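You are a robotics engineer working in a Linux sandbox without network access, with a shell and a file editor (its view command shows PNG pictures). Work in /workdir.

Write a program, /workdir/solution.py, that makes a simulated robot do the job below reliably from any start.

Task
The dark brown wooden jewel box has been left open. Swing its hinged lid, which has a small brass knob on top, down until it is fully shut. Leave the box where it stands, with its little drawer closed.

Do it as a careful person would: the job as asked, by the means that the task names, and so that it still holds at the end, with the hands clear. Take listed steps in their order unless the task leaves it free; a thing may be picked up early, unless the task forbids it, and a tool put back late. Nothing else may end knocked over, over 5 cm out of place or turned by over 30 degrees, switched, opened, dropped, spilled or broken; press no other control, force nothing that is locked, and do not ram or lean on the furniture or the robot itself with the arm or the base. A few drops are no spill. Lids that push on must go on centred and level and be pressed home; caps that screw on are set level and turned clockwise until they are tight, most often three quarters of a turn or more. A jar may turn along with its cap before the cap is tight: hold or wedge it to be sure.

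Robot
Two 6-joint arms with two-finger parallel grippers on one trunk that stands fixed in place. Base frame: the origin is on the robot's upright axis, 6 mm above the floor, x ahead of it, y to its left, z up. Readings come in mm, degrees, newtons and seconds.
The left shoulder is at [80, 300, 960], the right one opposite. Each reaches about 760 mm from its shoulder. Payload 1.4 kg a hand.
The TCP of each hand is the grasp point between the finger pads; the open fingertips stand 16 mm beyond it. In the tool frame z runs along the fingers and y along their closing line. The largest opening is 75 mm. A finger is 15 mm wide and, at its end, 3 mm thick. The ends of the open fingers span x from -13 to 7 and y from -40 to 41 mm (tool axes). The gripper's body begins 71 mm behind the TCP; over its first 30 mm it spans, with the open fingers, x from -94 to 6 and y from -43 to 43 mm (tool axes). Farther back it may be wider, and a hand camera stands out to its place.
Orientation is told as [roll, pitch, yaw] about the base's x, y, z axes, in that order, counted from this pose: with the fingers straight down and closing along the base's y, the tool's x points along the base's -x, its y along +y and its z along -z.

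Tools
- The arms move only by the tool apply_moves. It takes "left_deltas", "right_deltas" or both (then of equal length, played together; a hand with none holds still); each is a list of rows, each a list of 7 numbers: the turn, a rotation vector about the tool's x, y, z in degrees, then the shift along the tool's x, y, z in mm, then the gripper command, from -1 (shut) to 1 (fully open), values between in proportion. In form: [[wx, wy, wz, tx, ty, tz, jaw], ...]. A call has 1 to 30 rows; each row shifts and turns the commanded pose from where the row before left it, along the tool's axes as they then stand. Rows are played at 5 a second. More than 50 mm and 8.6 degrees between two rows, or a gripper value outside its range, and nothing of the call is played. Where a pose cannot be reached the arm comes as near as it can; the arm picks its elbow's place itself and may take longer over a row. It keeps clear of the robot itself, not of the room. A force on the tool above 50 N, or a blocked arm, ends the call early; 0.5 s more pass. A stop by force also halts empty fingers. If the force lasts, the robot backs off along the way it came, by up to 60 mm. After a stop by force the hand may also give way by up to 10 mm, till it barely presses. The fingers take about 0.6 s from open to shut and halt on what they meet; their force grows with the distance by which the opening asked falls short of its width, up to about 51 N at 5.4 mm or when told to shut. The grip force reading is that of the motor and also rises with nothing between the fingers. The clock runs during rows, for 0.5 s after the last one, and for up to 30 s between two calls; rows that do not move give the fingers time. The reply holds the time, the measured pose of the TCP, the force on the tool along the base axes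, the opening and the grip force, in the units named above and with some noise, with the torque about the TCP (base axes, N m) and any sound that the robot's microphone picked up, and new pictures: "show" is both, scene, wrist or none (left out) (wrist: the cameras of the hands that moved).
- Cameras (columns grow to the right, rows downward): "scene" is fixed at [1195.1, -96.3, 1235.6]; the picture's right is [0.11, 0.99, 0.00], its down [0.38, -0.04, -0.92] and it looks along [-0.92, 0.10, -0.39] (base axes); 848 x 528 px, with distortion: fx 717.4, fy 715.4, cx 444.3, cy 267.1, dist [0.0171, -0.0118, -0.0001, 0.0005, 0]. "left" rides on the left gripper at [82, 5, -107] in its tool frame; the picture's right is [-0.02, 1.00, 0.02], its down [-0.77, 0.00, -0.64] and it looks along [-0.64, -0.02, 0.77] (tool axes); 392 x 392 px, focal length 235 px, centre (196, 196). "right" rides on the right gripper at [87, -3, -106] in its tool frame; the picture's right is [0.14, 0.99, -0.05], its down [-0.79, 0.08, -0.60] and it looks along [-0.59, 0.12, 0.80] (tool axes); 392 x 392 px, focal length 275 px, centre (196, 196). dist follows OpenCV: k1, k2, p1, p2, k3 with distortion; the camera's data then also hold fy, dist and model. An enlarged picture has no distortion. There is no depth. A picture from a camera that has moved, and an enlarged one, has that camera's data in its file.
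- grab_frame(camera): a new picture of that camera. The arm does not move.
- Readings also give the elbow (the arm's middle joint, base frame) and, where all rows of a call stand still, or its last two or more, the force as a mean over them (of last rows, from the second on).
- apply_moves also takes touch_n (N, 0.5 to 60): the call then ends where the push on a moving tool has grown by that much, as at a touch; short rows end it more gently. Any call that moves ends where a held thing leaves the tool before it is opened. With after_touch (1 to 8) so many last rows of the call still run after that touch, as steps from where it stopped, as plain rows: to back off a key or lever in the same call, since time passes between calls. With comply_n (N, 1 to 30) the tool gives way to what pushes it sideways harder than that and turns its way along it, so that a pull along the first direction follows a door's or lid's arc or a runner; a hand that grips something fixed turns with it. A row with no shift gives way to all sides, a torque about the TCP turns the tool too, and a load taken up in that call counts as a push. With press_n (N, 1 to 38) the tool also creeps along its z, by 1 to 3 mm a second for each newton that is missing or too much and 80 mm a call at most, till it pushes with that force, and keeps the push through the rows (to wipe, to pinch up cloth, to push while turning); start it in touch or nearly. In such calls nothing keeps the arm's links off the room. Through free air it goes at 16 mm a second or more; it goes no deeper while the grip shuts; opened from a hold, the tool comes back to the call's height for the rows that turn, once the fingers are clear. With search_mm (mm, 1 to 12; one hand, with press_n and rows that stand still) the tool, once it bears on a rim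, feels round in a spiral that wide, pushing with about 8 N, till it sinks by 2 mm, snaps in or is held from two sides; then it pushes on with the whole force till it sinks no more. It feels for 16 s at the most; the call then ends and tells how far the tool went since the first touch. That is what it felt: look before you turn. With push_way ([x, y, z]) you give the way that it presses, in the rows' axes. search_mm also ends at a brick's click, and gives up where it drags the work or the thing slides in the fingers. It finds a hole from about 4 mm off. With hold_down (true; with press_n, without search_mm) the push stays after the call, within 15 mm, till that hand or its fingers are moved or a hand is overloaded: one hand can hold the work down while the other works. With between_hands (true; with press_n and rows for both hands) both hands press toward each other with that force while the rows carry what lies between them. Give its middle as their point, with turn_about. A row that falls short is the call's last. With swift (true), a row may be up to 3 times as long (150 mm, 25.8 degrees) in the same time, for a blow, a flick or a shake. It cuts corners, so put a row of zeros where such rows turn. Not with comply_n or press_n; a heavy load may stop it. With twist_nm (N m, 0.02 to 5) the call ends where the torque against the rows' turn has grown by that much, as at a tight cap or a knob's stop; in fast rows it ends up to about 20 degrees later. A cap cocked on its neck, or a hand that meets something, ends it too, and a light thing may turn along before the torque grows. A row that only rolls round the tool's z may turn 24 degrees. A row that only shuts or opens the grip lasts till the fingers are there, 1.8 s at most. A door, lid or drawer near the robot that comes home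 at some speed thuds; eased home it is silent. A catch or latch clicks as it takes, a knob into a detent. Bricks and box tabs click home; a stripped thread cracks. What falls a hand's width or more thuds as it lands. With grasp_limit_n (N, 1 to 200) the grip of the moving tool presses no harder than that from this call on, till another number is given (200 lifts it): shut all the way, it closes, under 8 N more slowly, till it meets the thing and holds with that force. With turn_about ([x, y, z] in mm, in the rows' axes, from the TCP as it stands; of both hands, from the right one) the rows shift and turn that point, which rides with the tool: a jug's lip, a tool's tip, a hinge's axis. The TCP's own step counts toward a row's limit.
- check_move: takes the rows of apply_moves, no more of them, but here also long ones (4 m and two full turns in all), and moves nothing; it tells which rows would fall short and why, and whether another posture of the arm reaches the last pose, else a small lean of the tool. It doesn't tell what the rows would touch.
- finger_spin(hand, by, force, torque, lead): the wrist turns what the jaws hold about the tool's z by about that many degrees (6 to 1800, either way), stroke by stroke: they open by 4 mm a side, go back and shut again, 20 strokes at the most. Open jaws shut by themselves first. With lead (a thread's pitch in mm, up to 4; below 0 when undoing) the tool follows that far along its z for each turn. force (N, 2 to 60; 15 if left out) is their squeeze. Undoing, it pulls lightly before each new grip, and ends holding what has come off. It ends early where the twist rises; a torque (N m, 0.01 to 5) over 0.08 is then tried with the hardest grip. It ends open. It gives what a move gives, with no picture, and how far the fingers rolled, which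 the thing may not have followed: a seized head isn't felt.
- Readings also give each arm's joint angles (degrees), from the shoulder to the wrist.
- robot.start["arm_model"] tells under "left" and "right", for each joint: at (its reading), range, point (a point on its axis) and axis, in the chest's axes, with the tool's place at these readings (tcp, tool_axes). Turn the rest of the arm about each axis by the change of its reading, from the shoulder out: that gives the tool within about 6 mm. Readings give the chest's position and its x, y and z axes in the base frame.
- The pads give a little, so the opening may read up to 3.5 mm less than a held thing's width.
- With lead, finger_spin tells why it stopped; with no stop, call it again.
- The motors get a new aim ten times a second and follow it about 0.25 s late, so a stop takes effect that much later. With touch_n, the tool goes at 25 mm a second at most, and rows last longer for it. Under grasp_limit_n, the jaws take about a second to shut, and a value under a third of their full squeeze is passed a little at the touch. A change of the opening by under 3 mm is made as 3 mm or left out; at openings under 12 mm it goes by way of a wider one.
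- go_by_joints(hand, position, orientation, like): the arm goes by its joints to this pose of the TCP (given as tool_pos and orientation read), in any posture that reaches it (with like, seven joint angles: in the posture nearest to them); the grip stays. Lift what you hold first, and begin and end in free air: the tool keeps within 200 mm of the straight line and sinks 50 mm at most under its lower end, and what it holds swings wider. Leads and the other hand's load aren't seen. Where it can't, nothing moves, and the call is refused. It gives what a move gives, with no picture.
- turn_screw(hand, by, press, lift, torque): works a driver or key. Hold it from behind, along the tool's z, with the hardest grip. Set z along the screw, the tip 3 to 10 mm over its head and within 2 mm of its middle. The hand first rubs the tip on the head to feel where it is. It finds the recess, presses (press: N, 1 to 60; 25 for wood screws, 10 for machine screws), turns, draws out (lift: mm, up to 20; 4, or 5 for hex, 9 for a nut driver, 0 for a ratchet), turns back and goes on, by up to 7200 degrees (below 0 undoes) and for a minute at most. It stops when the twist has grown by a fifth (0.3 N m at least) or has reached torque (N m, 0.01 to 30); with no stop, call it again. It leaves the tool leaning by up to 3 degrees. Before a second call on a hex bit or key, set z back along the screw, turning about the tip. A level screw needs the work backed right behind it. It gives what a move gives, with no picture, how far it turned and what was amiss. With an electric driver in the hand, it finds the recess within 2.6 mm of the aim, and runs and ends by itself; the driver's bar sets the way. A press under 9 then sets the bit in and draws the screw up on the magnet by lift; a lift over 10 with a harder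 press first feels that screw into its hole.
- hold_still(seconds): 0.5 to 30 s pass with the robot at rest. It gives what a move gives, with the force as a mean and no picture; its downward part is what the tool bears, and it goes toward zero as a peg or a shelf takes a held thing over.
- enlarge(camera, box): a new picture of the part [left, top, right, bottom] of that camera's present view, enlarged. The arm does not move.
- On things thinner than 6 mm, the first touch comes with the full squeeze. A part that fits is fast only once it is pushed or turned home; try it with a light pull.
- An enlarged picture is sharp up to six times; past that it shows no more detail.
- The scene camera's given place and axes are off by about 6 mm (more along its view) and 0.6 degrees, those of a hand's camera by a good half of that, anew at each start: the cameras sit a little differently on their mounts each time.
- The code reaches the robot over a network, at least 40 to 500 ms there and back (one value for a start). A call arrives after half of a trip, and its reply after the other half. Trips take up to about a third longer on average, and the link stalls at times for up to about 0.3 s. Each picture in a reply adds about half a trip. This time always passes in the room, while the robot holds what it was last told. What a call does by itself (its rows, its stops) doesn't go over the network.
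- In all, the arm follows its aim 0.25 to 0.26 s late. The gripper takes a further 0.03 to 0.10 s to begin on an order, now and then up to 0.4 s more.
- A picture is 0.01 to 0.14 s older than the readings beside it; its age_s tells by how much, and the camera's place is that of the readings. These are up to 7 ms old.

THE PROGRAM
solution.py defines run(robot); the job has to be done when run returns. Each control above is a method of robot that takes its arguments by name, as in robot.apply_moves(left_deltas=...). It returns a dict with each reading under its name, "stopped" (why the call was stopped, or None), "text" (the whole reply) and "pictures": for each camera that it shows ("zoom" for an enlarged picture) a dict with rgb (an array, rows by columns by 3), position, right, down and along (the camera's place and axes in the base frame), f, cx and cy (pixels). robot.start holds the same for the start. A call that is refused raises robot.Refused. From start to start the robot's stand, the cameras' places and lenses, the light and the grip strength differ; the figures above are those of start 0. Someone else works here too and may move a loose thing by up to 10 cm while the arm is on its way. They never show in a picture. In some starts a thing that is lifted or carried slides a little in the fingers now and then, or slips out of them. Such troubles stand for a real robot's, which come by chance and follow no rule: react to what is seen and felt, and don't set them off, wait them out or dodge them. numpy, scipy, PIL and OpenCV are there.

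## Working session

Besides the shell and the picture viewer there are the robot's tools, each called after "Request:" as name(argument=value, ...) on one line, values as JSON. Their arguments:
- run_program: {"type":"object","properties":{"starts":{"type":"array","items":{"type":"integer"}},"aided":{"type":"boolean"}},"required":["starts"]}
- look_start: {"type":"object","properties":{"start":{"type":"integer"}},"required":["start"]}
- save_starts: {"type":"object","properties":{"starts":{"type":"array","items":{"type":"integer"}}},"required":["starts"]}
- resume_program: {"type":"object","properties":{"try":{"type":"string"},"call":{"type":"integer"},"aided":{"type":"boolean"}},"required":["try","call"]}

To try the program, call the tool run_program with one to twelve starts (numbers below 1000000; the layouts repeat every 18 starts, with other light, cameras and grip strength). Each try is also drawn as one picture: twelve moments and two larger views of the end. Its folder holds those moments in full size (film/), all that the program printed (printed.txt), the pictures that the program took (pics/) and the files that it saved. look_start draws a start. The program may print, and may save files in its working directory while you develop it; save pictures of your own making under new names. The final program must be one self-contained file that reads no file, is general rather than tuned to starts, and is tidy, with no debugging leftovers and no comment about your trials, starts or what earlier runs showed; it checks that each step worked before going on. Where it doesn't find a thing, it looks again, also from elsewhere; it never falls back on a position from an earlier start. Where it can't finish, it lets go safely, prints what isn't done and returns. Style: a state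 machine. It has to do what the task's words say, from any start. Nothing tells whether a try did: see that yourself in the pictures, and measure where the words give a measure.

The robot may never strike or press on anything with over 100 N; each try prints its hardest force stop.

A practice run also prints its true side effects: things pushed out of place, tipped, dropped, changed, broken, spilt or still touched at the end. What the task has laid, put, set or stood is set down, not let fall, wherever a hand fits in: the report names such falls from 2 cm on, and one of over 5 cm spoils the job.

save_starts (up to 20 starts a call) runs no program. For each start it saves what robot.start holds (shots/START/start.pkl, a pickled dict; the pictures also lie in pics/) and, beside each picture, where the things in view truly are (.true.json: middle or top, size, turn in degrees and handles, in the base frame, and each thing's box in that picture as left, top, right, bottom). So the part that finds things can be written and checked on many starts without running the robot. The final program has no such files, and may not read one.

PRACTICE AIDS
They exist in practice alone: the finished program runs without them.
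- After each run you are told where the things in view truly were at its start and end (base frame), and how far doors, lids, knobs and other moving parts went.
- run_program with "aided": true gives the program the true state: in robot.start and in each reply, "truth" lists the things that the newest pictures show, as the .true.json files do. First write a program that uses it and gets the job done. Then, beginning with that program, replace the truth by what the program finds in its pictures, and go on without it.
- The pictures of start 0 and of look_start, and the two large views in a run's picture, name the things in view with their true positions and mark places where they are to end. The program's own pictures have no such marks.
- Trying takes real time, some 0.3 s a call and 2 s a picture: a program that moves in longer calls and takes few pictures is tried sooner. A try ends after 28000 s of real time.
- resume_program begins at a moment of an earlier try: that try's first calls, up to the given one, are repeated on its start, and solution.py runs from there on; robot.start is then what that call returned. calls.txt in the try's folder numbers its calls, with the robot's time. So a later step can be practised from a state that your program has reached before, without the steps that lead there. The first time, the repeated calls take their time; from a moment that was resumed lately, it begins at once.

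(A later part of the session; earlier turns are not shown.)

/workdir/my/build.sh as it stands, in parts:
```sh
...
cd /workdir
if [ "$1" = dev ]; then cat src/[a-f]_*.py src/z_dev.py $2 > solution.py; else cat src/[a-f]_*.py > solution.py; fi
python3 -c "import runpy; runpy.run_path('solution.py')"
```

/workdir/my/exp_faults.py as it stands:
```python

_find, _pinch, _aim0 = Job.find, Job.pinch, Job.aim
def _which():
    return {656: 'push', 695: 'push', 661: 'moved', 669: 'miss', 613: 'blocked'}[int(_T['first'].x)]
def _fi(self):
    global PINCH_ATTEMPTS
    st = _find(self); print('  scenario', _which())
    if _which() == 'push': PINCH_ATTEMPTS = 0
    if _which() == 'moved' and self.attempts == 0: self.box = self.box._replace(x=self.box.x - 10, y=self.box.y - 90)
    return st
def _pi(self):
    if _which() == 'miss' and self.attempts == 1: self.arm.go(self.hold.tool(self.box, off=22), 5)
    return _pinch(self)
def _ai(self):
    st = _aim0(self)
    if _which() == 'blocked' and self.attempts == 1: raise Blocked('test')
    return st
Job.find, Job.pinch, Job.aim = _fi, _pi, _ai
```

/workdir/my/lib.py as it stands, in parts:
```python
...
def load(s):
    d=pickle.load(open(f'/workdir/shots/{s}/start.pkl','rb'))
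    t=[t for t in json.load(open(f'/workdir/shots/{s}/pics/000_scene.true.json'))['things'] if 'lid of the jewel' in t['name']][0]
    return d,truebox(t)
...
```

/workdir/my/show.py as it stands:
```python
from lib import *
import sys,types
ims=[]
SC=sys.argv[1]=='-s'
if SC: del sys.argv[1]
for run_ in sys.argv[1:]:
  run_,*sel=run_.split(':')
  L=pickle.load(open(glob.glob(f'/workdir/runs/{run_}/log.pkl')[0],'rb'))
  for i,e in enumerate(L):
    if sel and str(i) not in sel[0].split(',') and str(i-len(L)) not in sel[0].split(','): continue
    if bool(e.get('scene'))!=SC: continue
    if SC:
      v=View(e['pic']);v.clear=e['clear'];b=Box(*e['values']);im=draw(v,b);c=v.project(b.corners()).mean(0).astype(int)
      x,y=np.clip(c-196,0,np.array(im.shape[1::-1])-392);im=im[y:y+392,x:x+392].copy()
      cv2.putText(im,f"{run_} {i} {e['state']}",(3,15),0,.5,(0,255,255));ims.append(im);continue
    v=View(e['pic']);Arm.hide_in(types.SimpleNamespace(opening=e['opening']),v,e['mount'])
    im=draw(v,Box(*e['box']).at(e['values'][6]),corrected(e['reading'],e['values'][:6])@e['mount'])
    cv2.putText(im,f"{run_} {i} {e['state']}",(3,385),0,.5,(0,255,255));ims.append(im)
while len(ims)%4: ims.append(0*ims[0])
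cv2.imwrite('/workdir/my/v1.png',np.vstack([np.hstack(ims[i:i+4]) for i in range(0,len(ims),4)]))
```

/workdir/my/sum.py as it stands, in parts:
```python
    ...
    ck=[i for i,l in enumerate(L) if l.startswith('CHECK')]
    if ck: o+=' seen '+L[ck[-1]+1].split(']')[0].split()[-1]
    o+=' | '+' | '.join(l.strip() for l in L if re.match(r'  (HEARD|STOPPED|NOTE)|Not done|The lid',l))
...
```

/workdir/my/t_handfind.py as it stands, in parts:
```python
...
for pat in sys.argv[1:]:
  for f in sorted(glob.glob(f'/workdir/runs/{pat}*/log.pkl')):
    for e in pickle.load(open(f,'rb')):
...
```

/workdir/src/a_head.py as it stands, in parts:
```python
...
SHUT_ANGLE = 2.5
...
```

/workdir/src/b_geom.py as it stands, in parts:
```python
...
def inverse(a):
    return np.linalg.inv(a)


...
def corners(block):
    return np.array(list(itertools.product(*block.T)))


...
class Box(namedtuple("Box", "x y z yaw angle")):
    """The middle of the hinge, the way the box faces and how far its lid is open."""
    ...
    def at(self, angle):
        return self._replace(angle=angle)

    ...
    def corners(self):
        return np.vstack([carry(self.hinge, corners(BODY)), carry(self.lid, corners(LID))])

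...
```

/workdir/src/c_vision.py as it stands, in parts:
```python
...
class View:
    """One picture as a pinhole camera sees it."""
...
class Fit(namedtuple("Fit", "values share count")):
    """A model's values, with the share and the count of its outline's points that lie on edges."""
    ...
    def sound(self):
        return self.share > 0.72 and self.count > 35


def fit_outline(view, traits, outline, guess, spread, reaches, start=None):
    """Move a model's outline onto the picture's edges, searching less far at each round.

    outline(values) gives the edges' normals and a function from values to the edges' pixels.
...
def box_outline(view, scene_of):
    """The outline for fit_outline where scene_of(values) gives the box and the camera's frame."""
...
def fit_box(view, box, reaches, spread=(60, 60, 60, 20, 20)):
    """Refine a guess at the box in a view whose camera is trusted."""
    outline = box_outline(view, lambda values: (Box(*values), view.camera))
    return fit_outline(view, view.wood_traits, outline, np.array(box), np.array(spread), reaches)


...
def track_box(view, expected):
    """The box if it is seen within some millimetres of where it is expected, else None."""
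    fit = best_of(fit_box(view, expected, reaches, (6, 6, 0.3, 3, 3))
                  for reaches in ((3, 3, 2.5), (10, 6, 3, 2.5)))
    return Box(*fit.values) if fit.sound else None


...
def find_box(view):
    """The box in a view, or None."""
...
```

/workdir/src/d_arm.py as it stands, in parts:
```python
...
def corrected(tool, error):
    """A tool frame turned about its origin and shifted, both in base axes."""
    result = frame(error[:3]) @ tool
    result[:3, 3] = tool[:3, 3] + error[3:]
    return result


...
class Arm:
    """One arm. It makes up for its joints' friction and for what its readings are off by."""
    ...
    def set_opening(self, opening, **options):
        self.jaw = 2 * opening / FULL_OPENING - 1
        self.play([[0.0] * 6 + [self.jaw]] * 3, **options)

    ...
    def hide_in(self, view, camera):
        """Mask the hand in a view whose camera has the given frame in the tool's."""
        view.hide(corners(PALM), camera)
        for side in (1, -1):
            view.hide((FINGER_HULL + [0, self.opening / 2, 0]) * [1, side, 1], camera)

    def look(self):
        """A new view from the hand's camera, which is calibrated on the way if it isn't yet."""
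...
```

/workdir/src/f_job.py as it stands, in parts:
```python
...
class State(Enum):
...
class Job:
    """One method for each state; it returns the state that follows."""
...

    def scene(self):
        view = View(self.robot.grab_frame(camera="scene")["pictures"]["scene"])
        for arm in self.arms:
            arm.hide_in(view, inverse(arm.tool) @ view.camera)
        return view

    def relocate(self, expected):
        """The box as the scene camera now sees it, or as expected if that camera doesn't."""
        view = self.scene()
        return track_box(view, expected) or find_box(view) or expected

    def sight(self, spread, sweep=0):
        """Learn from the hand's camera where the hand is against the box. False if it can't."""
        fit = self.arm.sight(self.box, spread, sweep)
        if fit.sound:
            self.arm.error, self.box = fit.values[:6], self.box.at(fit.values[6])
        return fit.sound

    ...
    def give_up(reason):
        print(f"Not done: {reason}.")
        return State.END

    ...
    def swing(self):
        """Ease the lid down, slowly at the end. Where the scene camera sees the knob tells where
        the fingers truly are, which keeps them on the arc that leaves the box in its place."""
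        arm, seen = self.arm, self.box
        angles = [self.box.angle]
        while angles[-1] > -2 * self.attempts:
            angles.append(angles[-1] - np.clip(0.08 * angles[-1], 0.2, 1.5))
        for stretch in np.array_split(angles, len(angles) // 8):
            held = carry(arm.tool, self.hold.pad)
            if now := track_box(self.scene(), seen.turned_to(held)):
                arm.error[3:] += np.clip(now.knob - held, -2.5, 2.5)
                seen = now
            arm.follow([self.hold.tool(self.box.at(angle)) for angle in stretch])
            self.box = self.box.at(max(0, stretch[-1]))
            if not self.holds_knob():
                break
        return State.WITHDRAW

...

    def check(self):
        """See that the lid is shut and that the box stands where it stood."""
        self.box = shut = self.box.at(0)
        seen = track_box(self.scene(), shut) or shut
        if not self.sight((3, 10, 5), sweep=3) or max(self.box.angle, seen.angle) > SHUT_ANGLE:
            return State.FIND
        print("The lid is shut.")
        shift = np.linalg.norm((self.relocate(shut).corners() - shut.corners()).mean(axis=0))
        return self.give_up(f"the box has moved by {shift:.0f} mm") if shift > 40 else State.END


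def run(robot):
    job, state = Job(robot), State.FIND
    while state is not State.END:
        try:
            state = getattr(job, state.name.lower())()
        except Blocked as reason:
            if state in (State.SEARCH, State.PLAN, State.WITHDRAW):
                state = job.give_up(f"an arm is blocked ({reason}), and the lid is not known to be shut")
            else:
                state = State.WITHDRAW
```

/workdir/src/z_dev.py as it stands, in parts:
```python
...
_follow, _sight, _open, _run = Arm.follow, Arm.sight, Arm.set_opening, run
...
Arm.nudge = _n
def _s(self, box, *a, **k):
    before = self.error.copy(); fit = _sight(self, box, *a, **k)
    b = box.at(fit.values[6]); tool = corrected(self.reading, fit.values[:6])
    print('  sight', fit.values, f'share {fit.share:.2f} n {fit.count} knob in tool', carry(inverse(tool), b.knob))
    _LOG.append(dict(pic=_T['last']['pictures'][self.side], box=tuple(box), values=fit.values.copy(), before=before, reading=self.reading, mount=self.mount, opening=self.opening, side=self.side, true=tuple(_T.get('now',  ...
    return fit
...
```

Request:
run_program(starts=[3,13,9,16,8], aided=true)

```text
start 3: the program ran to its end; ended at 40 s after 18 calls; force stops 0; side effects: none; picture: runs/015_start3/film.png
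truly, at the start (base frame, mm): lid of the jewel box middle [663.0, 51.0, 895.0], turned to 72.9 degrees (shut 0.0, open 100.0); large pearl bead middle [440.0, 448.0, 763.0], turned 11.0 degrees; large pearl bead middle [462.0, 448.0, 763.0], turned 159.0 degrees; large pearl bead middle [446.0, 458.0, 763.0], turned 85.0 degrees; large pearl bead middle [457.0, 458.0, 763.0], turned -164.0 degrees; pearl dish middle [450.0, 460.0, 766.0], turned -100.0 degrees; large pearl bead middle [440.0, 467.0, 763.0], turned -26.0 degrees; large pearl bead middle [468.0, 457.0, 763.0], turned -63.0 degrees; large pearl bead middle [451.0, 467.0, 763.0], turned -127.0 degrees; large pearl bead middle [462.0, 468.0, 763.0], turned -26.0 degrees; large pearl bead middle [445.0, 477.0, 763.0], turned 11.0 degrees; large pearl bead middle [473.0, 468.0, 763.0], turned 122.0 degrees; large pearl bead middle [456.0, 477.0, 763.0], turned -63.0 degrees; large pearl bead middle [468.0, 477.0, 763.0], turned 48.0 degrees; tare key of the scale middle [366.0, 528.0, 773.0], slid to -0.0 (shut 0.0, open 2.0); faceted bead middle [636.0, 312.0, 760.0], turned -9.0 degrees
truly, at the end (base frame, mm): lid of the jewel box middle [693.0, 17.0, 845.0], turned to -0.0 degrees (shut 0.0, open 100.0); jewel box middle [693.0, 17.0, 796.0], turned 42.0 degrees; drawer of the jewel box middle [704.0, 5.0, 773.0], slid to 0.0 (shut 0.0, open 70.0); beading line middle [677.0, 250.0, 756.0]; small crystal bead middle [698.0, 246.0, 757.0], turned 49.0 degrees; pearl bead middle [705.0, 247.0, 758.0], turned 59.0 degrees; crystal bead middle [713.0, 246.0, 758.0], turned 92.0 degrees; faceted bead middle [636.0, 312.0, 760.0], turned -9.0 degrees; pearl bead middle [721.0, 248.0, 758.0], turned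 111.0 degrees; speckled bead middle [730.0, 250.0, 759.0], turned 86.0 degrees; oval bead middle [754.0, 217.0, 759.0], turned 38.0 degrees; faceted bead middle [749.0, 227.0, 759.0], turned 24.0 degrees; faceted bead middle [744.0, 236.0, 759.0], turned 29.0 degrees; flower pendant middle [764.0, 196.0, 759.0], turned -48.0 degrees; speckled bead middle [739.0, 244.0, 759.0], turned 42.0 degrees; pearl bead middle [667.0, 314.0, 759.0], turned -98.0 degrees
truly, parts that move: lid of the jewel box turns from 0 (shut) to 100 (open) degrees: 72.9 at the start, -0 to 72.9 on the way, -0 at the end; tare key of the scale slides from 0 (shut) to 2 (open) mm: -0 at the start, -0 to -0 on the way, -0 at the end; drawer of the jewel box slides from 0 (shut) to 70 (open) mm: 0 at the start, 0 to 0 on the way, 0 at the end

start 13: the program ran to its end; ended at 43 s after 18 calls; force stops 0; side effects: none; picture: runs/015_start13/film.png
truly, at the start (base frame, mm): lid of the jewel box middle [697.0, 38.0, 893.0], turned to 80.0 degrees (shut 0.0, open 100.0); large pearl bead middle [475.0, 405.0, 761.0], turned 38.0 degrees; large pearl bead middle [466.0, 423.0, 761.0], turned 1.0 degrees; large pearl bead middle [476.0, 416.0, 761.0], turned 112.0 degrees; pearl dish middle [478.0, 421.0, 764.0], turned -73.0 degrees; large pearl bead middle [476.0, 428.0, 761.0], turned -100.0 degrees; large pearl bead middle [466.0, 434.0, 761.0], turned 38.0 degrees; large pearl bead middle [486.0, 422.0, 761.0], turned -137.0 degrees; large pearl bead middle [495.0, 415.0, 761.0], turned -174.0 degrees; large pearl bead middle [476.0, 440.0, 761.0], turned -36.0 degrees; large pearl bead middle [486.0, 434.0, 761.0], turned 1.0 degrees; large pearl bead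 middle [497.0, 427.0, 761.0], turned -36.0 degrees; large pearl bead middle [487.0, 445.0, 761.0], turned 75.0 degrees; large pearl bead middle [497.0, 439.0, 761.0], turned 149.0 degrees; tare key of the scale middle [379.0, 493.0, 771.0], slid to -0.0 (shut 0.0, open 2.0); bead scale middle [387.0, 552.0, 763.0], turned -45.0 degrees
truly, at the end (base frame, mm): lid of the jewel box middle [734.0, 1.0, 843.0], turned to -0.0 degrees (shut 0.0, open 100.0); jewel box middle [734.0, 1.0, 794.0], turned 45.0 degrees; drawer of the jewel box middle [745.0, -10.0, 770.0], slid to 0.0 (shut 0.0, open 70.0); beading line middle [706.0, 243.0, 754.0]; pearl bead middle [733.0, 231.0, 756.0], turned 68.0 degrees; crystal bead middle [741.0, 231.0, 756.0], turned 99.0 degrees; pearl bead middle [749.0, 233.0, 755.0], turned 115.0 degrees; speckled bead middle [758.0, 236.0, 756.0], turned 90.0 degrees; oval bead middle [784.0, 204.0, 757.0], turned 42.0 degrees; faceted bead middle [778.0, 214.0, 757.0], turned 27.0 degrees; faceted bead middle [773.0, 222.0, 757.0], turned 33.0 degrees; flower pendant middle [795.0, 184.0, 756.0], turned -45.0 degrees; pearl bead middle [691.0, 297.0, 757.0], turned -95.0 degrees; faceted bead middle [690.0, 307.0, 757.0], turned -18.0 degrees; bead tray middle [703.0, 299.0, 759.0], turned -28.0 degrees; speckled bead middle [864.0, 46.0, 758.0], turned 103.0 degrees
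truly, parts that move: lid of the jewel box turns from 0 (shut) to 100 (open) degrees: 80 at the start, -0 to 80 on the way, -0 at the end; tare key of the scale slides from 0 (shut) to 2 (open) mm: -0 at the start, -0 to -0 on the way, -0 at the end; drawer of the jewel box slides from 0 (shut) to 70 (open) mm: 0 at the start, 0 to 0 on the way, 0 at the end

start 9: the program ran to its end; ended at 92 s after 57 calls; force stops 0; side effects: none; picture: runs/015_start9/film.png
truly, at the start (base frame, mm): lid of the jewel box middle [662.0, 47.0, 900.0], turned to 83.5 degrees (shut 0.0, open 100.0); large pearl bead middle [462.0, 384.0, 768.0], turned 44.0 degrees; large pearl bead middle [454.0, 393.0, 768.0], turned 83.0 degrees; large pearl bead middle [484.0, 370.0, 768.0], turned 51.0 degrees; large pearl bead middle [474.0, 386.0, 768.0], turned 157.0 degrees; large pearl bead middle [466.0, 395.0, 768.0], turned -56.0 degrees; large pearl bead middle [457.0, 404.0, 768.0], turned 8.0 degrees; pearl dish middle [472.0, 392.0, 770.0], turned -29.0 degrees; large pearl bead middle [478.0, 398.0, 768.0], turned -92.0 degrees; large pearl bead middle [469.0, 407.0, 768.0], turned 44.0 degrees; large pearl bead middle [461.0, 416.0, 768.0], turned 117.0 degrees; large pearl bead middle [482.0, 409.0, 768.0], turned 7.0 degrees; large pearl bead middle [473.0, 418.0, 768.0], turned -166.0 degrees; large pearl bead middle [501.0, 399.0, 768.0], turned -76.0 degrees; tare key of the scale middle [325.0, 484.0, 777.0], slid to -0.0 (shut 0.0, open 2.0); faceted bead middle [615.0, 296.0, 764.0], turned -3.0 degrees
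truly, at the end (base frame, mm): lid of the jewel box middle [704.0, 9.0, 849.0], turned to -0.0 degrees (shut 0.0, open 100.0); large pearl bead middle [462.0, 384.0, 768.0], turned 44.0 degrees; large pearl bead middle [454.0, 393.0, 768.0], turned 83.0 degrees; large pearl bead middle [484.0, 370.0, 768.0], turned 51.0 degrees; large pearl bead middle [474.0, 386.0, 768.0], turned 157.0 degrees; large pearl bead middle [466.0, 395.0, 768.0], turned -56.0 degrees; large pearl bead middle [457.0, 404.0, 768.0], turned 8.0 degrees; pearl dish middle [472.0, 392.0, 770.0], turned -29.0 degrees; large pearl bead middle [478.0, 398.0, 768.0], turned -92.0 degrees; large pearl bead middle [469.0, 407.0, 768.0], turned 44.0 degrees; large pearl bead middle [461.0, 416.0, 768.0], turned 117.0 degrees; large pearl bead middle [482.0, 409.0, 768.0], turned 7.0 degrees; large pearl bead middle [473.0, 418.0, 768.0], turned -166.0 degrees; large pearl bead middle [501.0, 399.0, 768.0], turned -76.0 degrees; tare key of the scale middle [325.0, 484.0, 777.0], slid to -0.0 (shut 0.0, open 2.0); faceted bead middle [615.0, 296.0, 764.0], turned -3.0 degrees
truly, parts that move: lid of the jewel box turns from 0 (shut) to 100 (open) degrees: 83.5 at the start, -0 to 83.6 on the way, -0 at the end; tare key of the scale slides from 0 (shut) to 2 (open) mm: -0 at the start, -0 to -0 on the way, -0 at the end

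start 16: the program ran to its end; ended at 41 s after 24 calls; force stops 0; side effects: none; picture: runs/015_start16/film.png
truly, at the start (base frame, mm): lid of the jewel box middle [667.0, 11.0, 892.0], turned to 86.4 degrees (shut 0.0, open 100.0); large pearl bead middle [439.0, 344.0, 760.0], turned -59.0 degrees; large pearl bead middle [410.0, 369.0, 760.0], turned -141.0 degrees; large pearl bead middle [437.0, 374.0, 760.0], turned 131.0 degrees; large pearl bead middle [410.0, 391.0, 760.0], turned 85.0 degrees; pearl dish middle [438.0, 380.0, 763.0], turned -55.0 degrees; large pearl bead middle [433.0, 386.0, 760.0], turned -82.0 degrees; large pearl bead middle [445.0, 383.0, 760.0], turned -117.0 degrees; large pearl bead middle [464.0, 375.0, 760.0], turned -130.0 degrees; large pearl bead middle [442.0, 395.0, 760.0], turned 18.0 degrees; large pearl bead middle [422.0, 406.0, 760.0], turned 70.0 degrees; large pearl bead middle [456.0, 393.0, 760.0], turned -21.0 degrees; large pearl bead middle [437.0, 414.0, 760.0], turned 60.0 degrees; large pearl bead middle [456.0, 411.0, 760.0], turned 148.0 degrees; tare key of the scale middle [340.0, 452.0, 769.0], slid to -0.0 (shut 0.0, open 2.0); bead scale middle [346.0, 511.0, 761.0], turned -43.0 degrees
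truly, at the end (base frame, mm): lid of the jewel box middle [667.0, 11.0, 892.0], turned to 86.4 degrees (shut 0.0, open 100.0); large pearl bead middle [439.0, 344.0, 760.0], turned -59.0 degrees; large pearl bead middle [410.0, 369.0, 760.0], turned -141.0 degrees; large pearl bead middle [437.0, 374.0, 760.0], turned 131.0 degrees; large pearl bead middle [410.0, 391.0, 760.0], turned 85.0 degrees; pearl dish middle [438.0, 380.0, 763.0], turned -55.0 degrees; large pearl bead middle [433.0, 386.0, 760.0], turned -82.0 degrees; large pearl bead middle [445.0, 383.0, 760.0], turned -117.0 degrees; large pearl bead middle [464.0, 375.0, 760.0], turned -130.0 degrees; large pearl bead middle [442.0, 395.0, 760.0], turned 18.0 degrees; large pearl bead middle [422.0, 406.0, 760.0], turned 70.0 degrees; large pearl bead middle [456.0, 393.0, 760.0], turned -21.0 degrees; large pearl bead middle [437.0, 414.0, 760.0], turned 60.0 degrees; large pearl bead middle [456.0, 411.0, 760.0], turned 148.0 degrees; tare key of the scale middle [340.0, 452.0, 769.0], slid to -0.0 (shut 0.0, open 2.0); bead scale middle [346.0, 511.0, 761.0], turned -43.0 degrees
truly, parts that move: lid of the jewel box turns from 0 (shut) to 100 (open) degrees: 86.4 at the start, 86.4 to 86.4 on the way, 86.4 at the end; tare key of the scale slides from 0 (shut) to 2 (open) mm: -0 at the start, -0 to -0 on the way, -0 at the end; drawer of the jewel box slides from 0 (shut) to 70 (open) mm: 0 at the start, 0 to 0 on the way, 0 at the end

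start 8: the program ran to its end; ended at 84 s after 63 calls; force stops 0; side effects: none; picture: runs/015_start8/film.png
truly, at the start (base frame, mm): lid of the jewel box middle [622.0, 124.0, 892.0], turned to 72.2 degrees (shut 0.0, open 100.0); faceted bead middle [551.0, 377.0, 758.0], turned 1.0 degrees; large pearl bead middle [393.0, 479.0, 761.0], turned 83.0 degrees; large pearl bead middle [412.0, 485.0, 761.0], turned 120.0 degrees; pearl dish middle [397.0, 491.0, 764.0], turned 9.0 degrees; pearl bead middle [581.0, 385.0, 757.0], turned -88.0 degrees; faceted bead middle [578.0, 395.0, 757.0], turned -12.0 degrees; beading line middle [603.0, 318.0, 754.0]; bead tray middle [592.0, 389.0, 759.0], turned -22.0 degrees; speckled bead middle [608.0, 355.0, 758.0], turned -122.0 degrees; crystal bead middle [623.0, 330.0, 755.0], turned 50.0 degrees; crystal bead middle [612.0, 378.0, 757.0], turned -140.0 degrees; speckled bead middle [621.0, 353.0, 758.0], turned -91.0 degrees; crystal bead middle [620.0, 369.0, 757.0], turned -26.0 degrees; pearl bead middle [630.0, 325.0, 756.0], turned 72.0 degrees; crystal bead middle [638.0, 325.0, 755.0], turned 106.0 degrees
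truly, at the end (base frame, mm): lid of the jewel box middle [660.0, 97.0, 843.0], turned to -0.0 degrees (shut 0.0, open 100.0); jewel box middle [660.0, 97.0, 794.0], turned 52.0 degrees; drawer of the jewel box middle [672.0, 87.0, 770.0], slid to 0.0 (shut 0.0, open 70.0); beading line middle [603.0, 318.0, 754.0]; crystal bead middle [623.0, 330.0, 755.0], turned 50.0 degrees; pearl bead middle [630.0, 325.0, 756.0], turned 72.0 degrees; crystal bead middle [638.0, 325.0, 755.0], turned 106.0 degrees; faceted bead middle [551.0, 377.0, 758.0], turned 1.0 degrees; speckled bead middle [608.0, 355.0, 758.0], turned -122.0 degrees; pearl bead middle [646.0, 328.0, 755.0], turned 122.0 degrees; speckled bead middle [654.0, 332.0, 756.0], turned 96.0 degrees; oval bead middle [684.0, 304.0, 757.0], turned 48.0 degrees; faceted bead middle [677.0, 313.0, 757.0], turned 34.0 degrees; faceted bead middle [671.0, 321.0, 757.0], turned 39.0 degrees; pearl bead middle [581.0, 385.0, 757.0], turned -88.0 degrees; speckled bead middle [664.0, 328.0, 756.0], turned 52.0 degrees
truly, parts that move: lid of the jewel box turns from 0 (shut) to 100 (open) degrees: 72.2 at the start, 0 to 72.2 on the way, -0 at the end; drawer of the jewel box slides from 0 (shut) to 70 (open) mm: 0 at the start, 0 to 0 on the way, 0 at the end; leaf of the tweezers turns from 0 (shut) to 5 (open) degrees: -0 at the start, -0 to -0 on the way, -0 at the end
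```

```bash
cd /workdir && python3 my/sum.py 015
```

```text
015_start13 appr push with chec
   sight 99/128 99/77 84/153
   watch 98/393 100/211 100/211
   maxshift 0 end [ 0.  0.  0.  0. -0.] angle 80.0->80.] grip ['0.0', '36.0'] seen -0.8 | HEARD thud | The lid is shut.
015_start16 appr aim pinc with chec
   sight 99/125 90/66 92/90 95/104 94/103 87/154
   watch 100/248 51/52 51/52
   maxshift 0 end [ 0.   0.   0.   0.  86.4] angle 86.4->86.4] grip ['0.0', '10.0'] seen 0.6 | The lid is shut.
015_start3 appr push with chec
   sight 99/167 100/91 96/173
   watch 96/344 100/177 100/177
   maxshift 0 end [ 0.  0.  0.  0. -0.] angle 72.9->72.9] grip ['0.0', '38.4'] seen -0.6 | HEARD thud | The lid is shut.
015_start8 appr aim with chec find plan appr aim pinc swin with chec
   left [ 0. 17.4 35. 90. 71.2] [-0.4 -0. 8.5] True
   sight 99/153 97/78 99/71 100/64 98/62 95/192 100/119 97/77 99/72 98/63 100/62 93/222
   watch 98/301 86/151 98/301 99/293 96/249 95/249 93/229 88/189 86/160 80/109 99/99 98/97 100/96 99/94 100/116 100/116
   maxshift 2 end [ 2.   1.   0.   0.4 -0. ] angle 72.2->72.1] grip ['13.7', '6.7'] seen -0.1 | The lid is shut.
015_start9 appr with chec find plan appr aim pinc swin with chec
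   right [ 0. 65.8 25. 40. 83.9] [0.7 0. 7.3] True
   sight 18/36 38/82 99/132 96/73 96/93 88/84 93/92 98/175
   watch 25/48 0/0 90/172 98/174 86/163 75/115 74/117 79/130 90/87 82/61 86/51 100/47 100/47 100/47 100/45 81/58 82/59
   maxshift 1 end [ 1.   0.   0.   0.8 -0. ] angle 83.5->83.6] grip ['13.6', '8.2'] seen 0.5 | The lid is shut.
```

```bash
cd /workdir && for s in 16 8; do grep -A3 '^CHECK' runs/015_start$s/printed.txt | head -4 | tr -s ' '; done; head -14 runs/015_start9/printed.txt | tr -s ' '; cd my; python3 show.py -s 015_start16:-1 015_start8:6 015_start9:0,2; cp v1.png v2.png; python3 show.py 015_start16:-2 015_start8:7 015_start9:1,3; python3 -c "
import cv2,numpy as np;cv2.imwrite('v1.png',np.vstack([cv2.imread('v1.png'),cv2.imread('v2.png')]))"
```

```text
CHECK [664.7 2.7 838. -42.7 86.3]
 watch [ 10.3 -13.1 -0.1 -6.5 0.6] exp 0.0 share 0.51 n 52 true [ 0. 0. 0. 0. 86.4] knob-held [196.9 21.3 -86.2]
 sight [ 1.1 -1.1 1.7 -10.1 -7.7 1. -9.1] share 0.87 n 154 knob in tool [-73. -46.8 227.3]
The lid is shut.
CHECK [604.8 129. 835.3 -37.7 71. ]
 watch [ 14.6 -11.8 -0.1 -2.8 -1.9] exp 0.0 share 0.86 n 151 true [ 0. 0. 0. 0. 72.2] knob-held [ 211.6 -98.9 -113.4]
 sight [ 1.5 2.3 0.4 -6.3 -4. -2. 68.2] share 0.95 n 192 knob in tool [-79.8 17.6 127. ]
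FIND [604.8 129. 835.3 -37.7 68.2]
FIND []
 scenario moved
PLAN [660.5 -32.5 834.8 -42.3 84. ]
APPROACH [660.5 -32.5 834.8 -42.3 84. ]
 move t=6.0 n=5 left-over [ 0. -0. 0. -0.6 0.4 1. ] F [-0.3, -0.5, -0.8] op 75.0 true [ 0. 0. 0. 0. 83.5]
 move t=13.9 n=31 left-over [-0.1 -0.2 -0.4 -0.9 0. -0.8] F [-3.2, -4.7, 2.7] op 75.0 true [ 0. 0. 0. 0. 83.5]
 watch [10.2 4.1 -0. 2.5 85.4] exp 84.0 share 0.25 n 48 true [ 0. 0. 0. 0. 83.5] knob-held [115.6 -10.2 26.8]
 sight [ -4.2 11.6 5.7 -37.5 -17.4 40.4 84.5] share 0.18 n 36 knob in tool [-33.9 20.4 147.3]
WITHDRAW [660.5 -32.5 834.8 -42.3 84. ]
 jaws 36.0 36.0 0.1 true [ 0. 0. 0. 0. 83.5]
 move t=21.0 n=7 left-over [-0.1 0.1 -0.2 -0.3 -0.4 -0.2] F [0.3, -2.9, 1.1] op 36.0 true [ 0. 0. 0. 0. 83.5]
 move t=26.6 n=24 left-over [-0.1 -0.1 -0.2 -0.6 0.7 -1.4] F [-5.4, -0.9, -2.2] op 36.0 true [ 0. 0. 0. 0. 83.5]
CHECK [660.5 -32.5 834.8 -42.3 84. ]
 watch [-3.1 -0.4 0. -1.2 1. ] exp 0.0 share 0.00 n 0 true [ 0. 0. 0. 0. 83.5] knob-held [ 191.4 32.8 -106.9]
```

View /workdir/my/v1.png

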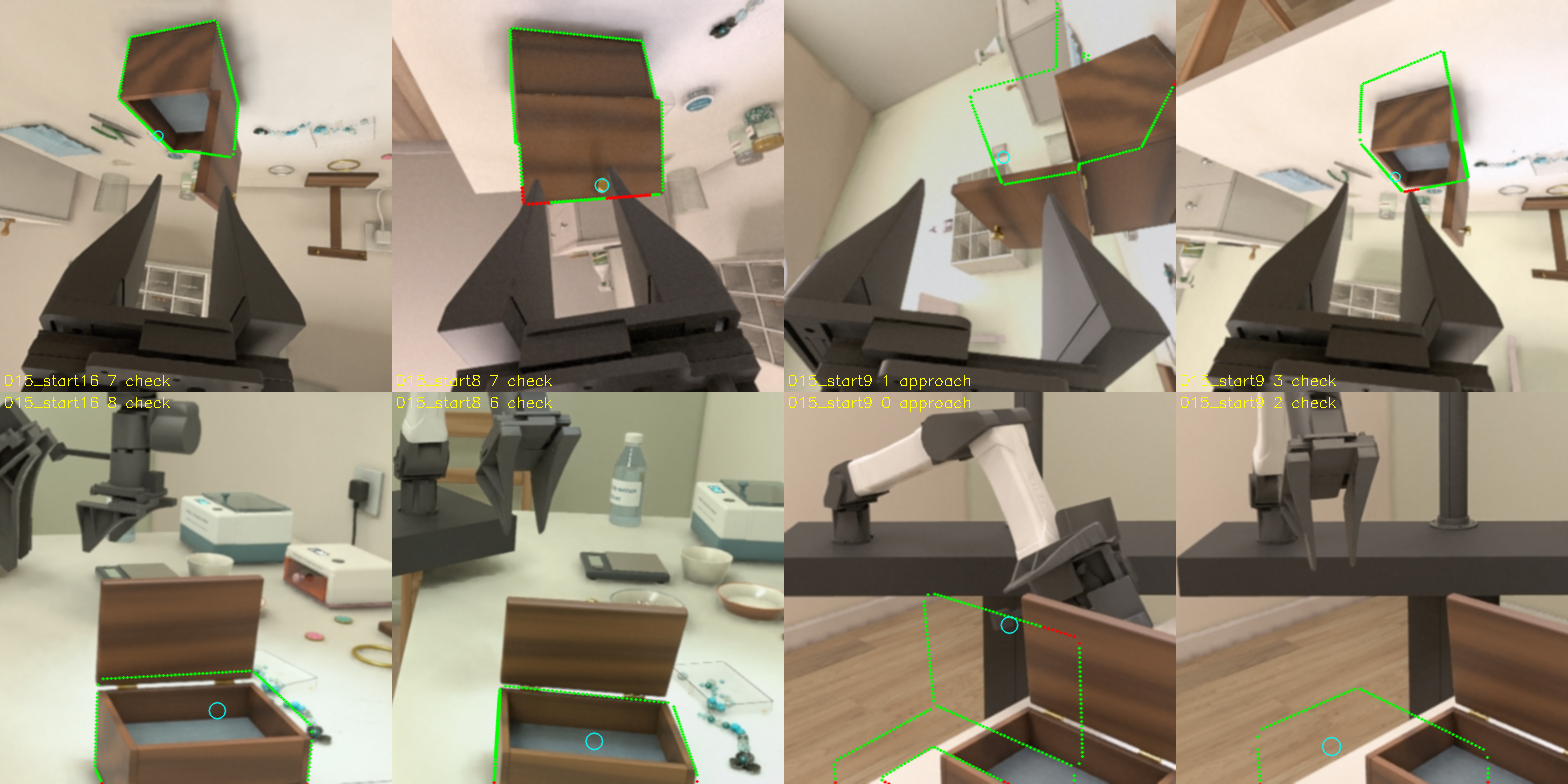

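```bash
cd /workdir/my && cat > t_check.py <<'EOF'
from lib import *
import sys,time,types
ANG=range(0,100,15)
for pat in sys.argv[1:]:
  for f in sorted(glob.glob(f'/workdir/runs/{pat}*/log.pkl')):
    last=None
    for i,e in enumerate(pickle.load(open(f,'rb'))):
        if e['state']!='check': continue
        v=View(e['pic']);b=Box(*e['box']).at(0)
        if e.get('scene'):
            if '014' not in f: v.clear=e['clear']
            t=e['d'][4] if e['d'] is not None else -1
            if last==t: continue
            last=t
            F=[fit_box(v,b.at(a),(16,10,6,3,2.5),(6,6,.3,3,8)) for a in ANG]
        else:
            v.camera=corrected(e['reading'],e['before'])@e['mount'];Arm.hide_in(types.SimpleNamespace(opening=e['opening']),v,e['mount']);t=e['true'][4] if e['true'] else -1
            o=box_outline(v,lambda x:(b.at(x[6]),corrected(e['reading'],x[:6])@e['mount']))
            F=[fit_outline(v,v.wood_traits,o,np.r_[e['before'],a],np.repeat((3,10,8),[3,3,1]),(24,16,10,6,3,3)) for a in ANG]
        sh=max([x for x in F if x.values[-1]<2.5] or [Fit([0],0,0)],key=lambda x:x.share*x.count);op=max([x for x in F if x.values[-1]>=2.5] or [Fit([0],0,0)],key=lambda x:x.share*x.count)
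        print(f.split('/')[-2],'scene' if e.get('scene') else 'hand ',f'true {t:5.1f}',*[f'| {x.values[-1]:5.1f} {x.share:.2f} {x.count} merit {x.share*x.count:.0f}' for x in (sh,op)])
EOF
OMP_NUM_THREADS=1 python3 t_check.py 012 013 014 015; python3 - <<'EOF'
from lib import *
e=pickle.load(open('/workdir/runs/015_start9/log.pkl','rb'))[0]
v=View(e['pic']);print(find_box(v));v.clear=e['clear'];print(find_box(v))
EOF
```

```text
012_start0 hand  true  -0.0 |  -1.1 0.99 270 merit 268 |  21.7 0.78 202 merit 158
012_start0 scene true  -0.0 |  -0.4 0.99 84 merit 83 |  38.5 0.23 50 merit 12
013_start1 hand  true  -0.0 |  -1.5 0.91 205 merit 186 | 108.5 0.56 120 merit 67
013_start1 scene true  -0.0 |  -0.1 0.98 97 merit 95 |   6.3 0.82 180 merit 148
013_start10 hand  true  -0.0 |  -0.3 0.98 160 merit 156 |  13.3 0.60 116 merit 70
013_start10 scene true  -0.0 |  -1.1 0.99 171 merit 170 |  27.4 0.53 152 merit 80
013_start14 hand  true  -0.0 |   0.2 0.98 135 merit 132 |  21.7 0.54 107 merit 58
013_start14 scene true  -0.0 |  -0.8 0.99 80 merit 79 |  42.4 0.22 48 merit 11
013_start41 hand  true  -0.0 |   0.1 0.97 125 merit 121 |  60.0 0.43 100 merit 43
013_start41 scene true  -0.0 |  -0.3 1.00 126 merit 126 |  11.2 0.50 117 merit 59
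013_start5 hand  true  -0.0 |  -0.9 0.99 248 merit 245 |  21.0 0.74 185 merit 136
013_start5 scene true  -0.0 |  -0.4 1.00 210 merit 210 |  43.8 0.45 155 merit 70
014_start2 scene true  -0.0 |  -0.4 0.88 76 merit 67 |   9.0 0.47 63 merit 29
014_start2 hand  true  -0.0 |  -0.6 0.99 257 merit 255 |  18.8 0.84 198 merit 165
014_start6 scene true  -0.0 |   0.8 0.62 63 merit 39 |   9.1 0.39 69 merit 27
014_start6 hand  true  -0.0 |  -0.1 0.98 174 merit 170 |   2.8 0.85 158 merit 134
015_start13 scene true  -0.0 |  -0.9 1.00 211 merit 211 |  53.2 0.42 143 merit 60
015_start13 hand  true  -0.0 |   1.8 0.86 124 merit 107 |   3.5 0.87 124 merit 108
015_start16 scene true  86.4 |  -4.5 0.78 73 merit 57 |  86.4 0.98 262 merit 256
015_start16 hand  true  86.4 |  -9.5 0.87 154 merit 134 |  86.5 0.99 272 merit 270
015_start3 scene true  -0.0 |  -0.5 1.00 178 merit 178 |  76.1 0.35 126 merit 44
015_start3 hand  true  -0.0 |  -1.1 0.96 173 merit 166 |  60.3 0.61 117 merit 71
015_start8 scene true  72.2 |  -8.0 0.83 101 merit 84 |  72.0 0.98 301 merit 295
015_start8 hand  true  72.2 |   0.0 0.00 0 merit 0 |  71.2 0.95 192 merit 182
015_start8 scene true  -0.0 |  -0.1 1.00 116 merit 116 |  45.9 0.30 82 merit 25
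015_start8 hand  true  -0.0 |  -1.5 0.94 222 merit 208 |  16.6 0.68 142 merit 96
015_start9 scene true  83.5 |   0.0 0.00 0 merit 0 |  50.2 0.26 42 merit 11
015_start9 hand  true  83.5 |   2.2 0.11 19 merit 2 |   3.0 0.20 39 merit 8
015_start9 scene true  -0.0 |   0.5 0.82 59 merit 48 |  34.7 0.40 88 merit 36
015_start9 hand  true  -0.0 |  -0.4 0.98 175 merit 172 |  87.4 0.56 151 merit 84
Box(x=np.float64(670.2475612554036), y=np.float64(57.6011418866783), z=np.float64(834.5839130644506), yaw=np.float64(-42.288646732001936), angle=np.float64(83.90140922741968))
None
```

```bash
cd /workdir && python3 - <<'EOF'
def sub(path, old, new):
    s=open(path).read(); assert s.count(old)==1,(path,old); open(path,'w').write(s.replace(old,new))
sub('src/c_vision.py','''        return self.share > 0.72 and self.count > 35
''','''        return self.share > 0.72 and self.count > 35

    @property
    def merit(self):
        return self.sound, self.share + self.count / 1000
''')
s=open('src/d_arm.py').read()
a=s.index('    def sight(self')
s=s[:a]+'''    def sight(self, boxes, spread, sweep=0):
        """Fit the readings' error (six values) and the lid's angle to a new view, for the one of
        these boxes that suits it best. spread is how far the hand's turn, its place and the lid's
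        angle may be off; sweep widens the search to cameras that are turned that much."""
        view, fits = self.look(), []
        for box, *turn in itertools.product(boxes, {-sweep, 0, sweep}, {-sweep, 0, sweep}):
            def scene_of(values, box=box):
                return box.at(values[6]), corrected(self.reading, values[:6]) @ self.mount

            guess = np.r_[self.error, box.angle]
            start = guess + np.r_[view.camera[:3, :2] @ turn, 0, 0, 0, 0]
            fits.append(fit_outline(view, view.wood_traits, box_outline(view, scene_of), guess,
                                    np.repeat(spread, [3, 3, 1]), (24, 16, 10, 6, 3, 3), start))
        return max(fits, key=lambda fit: fit.merit)
'''
open('src/d_arm.py','w').write(s)

f='src/f_job.py'
s=open(f).read()
a=s.index('    def scene(self'); b=s.index('    def sight(self')
s=s[:a]+'''    def scene(self):
        return View(self.robot.grab_frame(camera="scene")["pictures"]["scene"])

    def scene_without_hands(self):
        view = self.scene()
        for arm in self.arms:
            arm.hide_in(view, inverse(arm.tool) @ view.camera)
        return view

    def relocate(self, expected):
        """The box as the scene camera now sees it, or as expected if that camera doesn't."""
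        return track_box(self.scene_without_hands(), expected) or find_box(self.scene()) or expected

'''+s[b:]
s=s.replace("self.arm.sight(self.box, spread, sweep)","self.arm.sight([self.box], spread, sweep)")
s=s.replace("track_box(self.scene(), seen.turned_to","track_box(self.scene_without_hands(), seen.turned_to")
a=s.index('    def check(self'); b=s.index('def run(robot)')
s=s[:a]+'''    def check(self):
        """See that the lid is shut and that the box stands where it stood. A shut box's outline
        nearly fits an open one's body, so it has to do better than those with the lid raised."""
        choices = [self.box.at(angle) for angle in range(0, 100, 15)]
        view = self.scene_without_hands()
        fits = [fit_box(view, box, (16, 10, 6, 3, 2.5), (6, 6, 0.3, 3, 8)) for box in choices]
        best = max(*fits, self.arm.sight(choices, (3, 10, 8)), key=lambda fit: fit.merit)
        self.box = self.box.at(best.values[-1])
        if not best.sound or self.box.angle < -2 * SHUT_ANGLE:
            return State.FIND
        if self.box.angle >= SHUT_ANGLE:
            return State.PLAN
        print("The lid is shut.")
        shift = np.linalg.norm((self.relocate(self.box).corners() - self.box.corners()).mean(axis=0))
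        return self.give_up(f"the box has moved by {shift:.0f} mm") if shift > 40 else State.END


'''+s[b:]
open(f,'w').write(s)
sub('src/z_dev.py','''def _s(self, box, *a, **k):
    before = self.error.copy(); fit = _sight(self, box, *a, **k)''','''def _s(self, boxes, *a, **k):
    before = self.error.copy(); fit = _sight(self, boxes, *a, **k); box = boxes[0]''')
s=open('my/exp_faults.py').read()
s=s.replace("656: 'push', 695: 'push',","672: 'ajar', 596: 'slip',")
s+='''
_check, _holds = Job.check, Job.holds_knob
def _ch(self):
    st = _check(self)
    if _which() == 'ajar' and self.attempts == 1:
        self.box = self.box.at(4); return State.PLAN
    return st
def _ho(self):
    if _which() == 'slip' and self.attempts == 1 and self.box.angle < 40: self.arm.set_opening(25)
    return _holds(self)
Job.check, Job.holds_knob = _ch, _ho
'''
open('my/exp_faults.py','w').write(s)
EOF
sed -i "s/L\[ck\[-1\]+1\]/[l for l in L[ck[-1]:] if l.startswith('  sight')][0]/" my/sum.py
sh my/build.sh dev my/exp_faults.py
```

```text
(no output)
```

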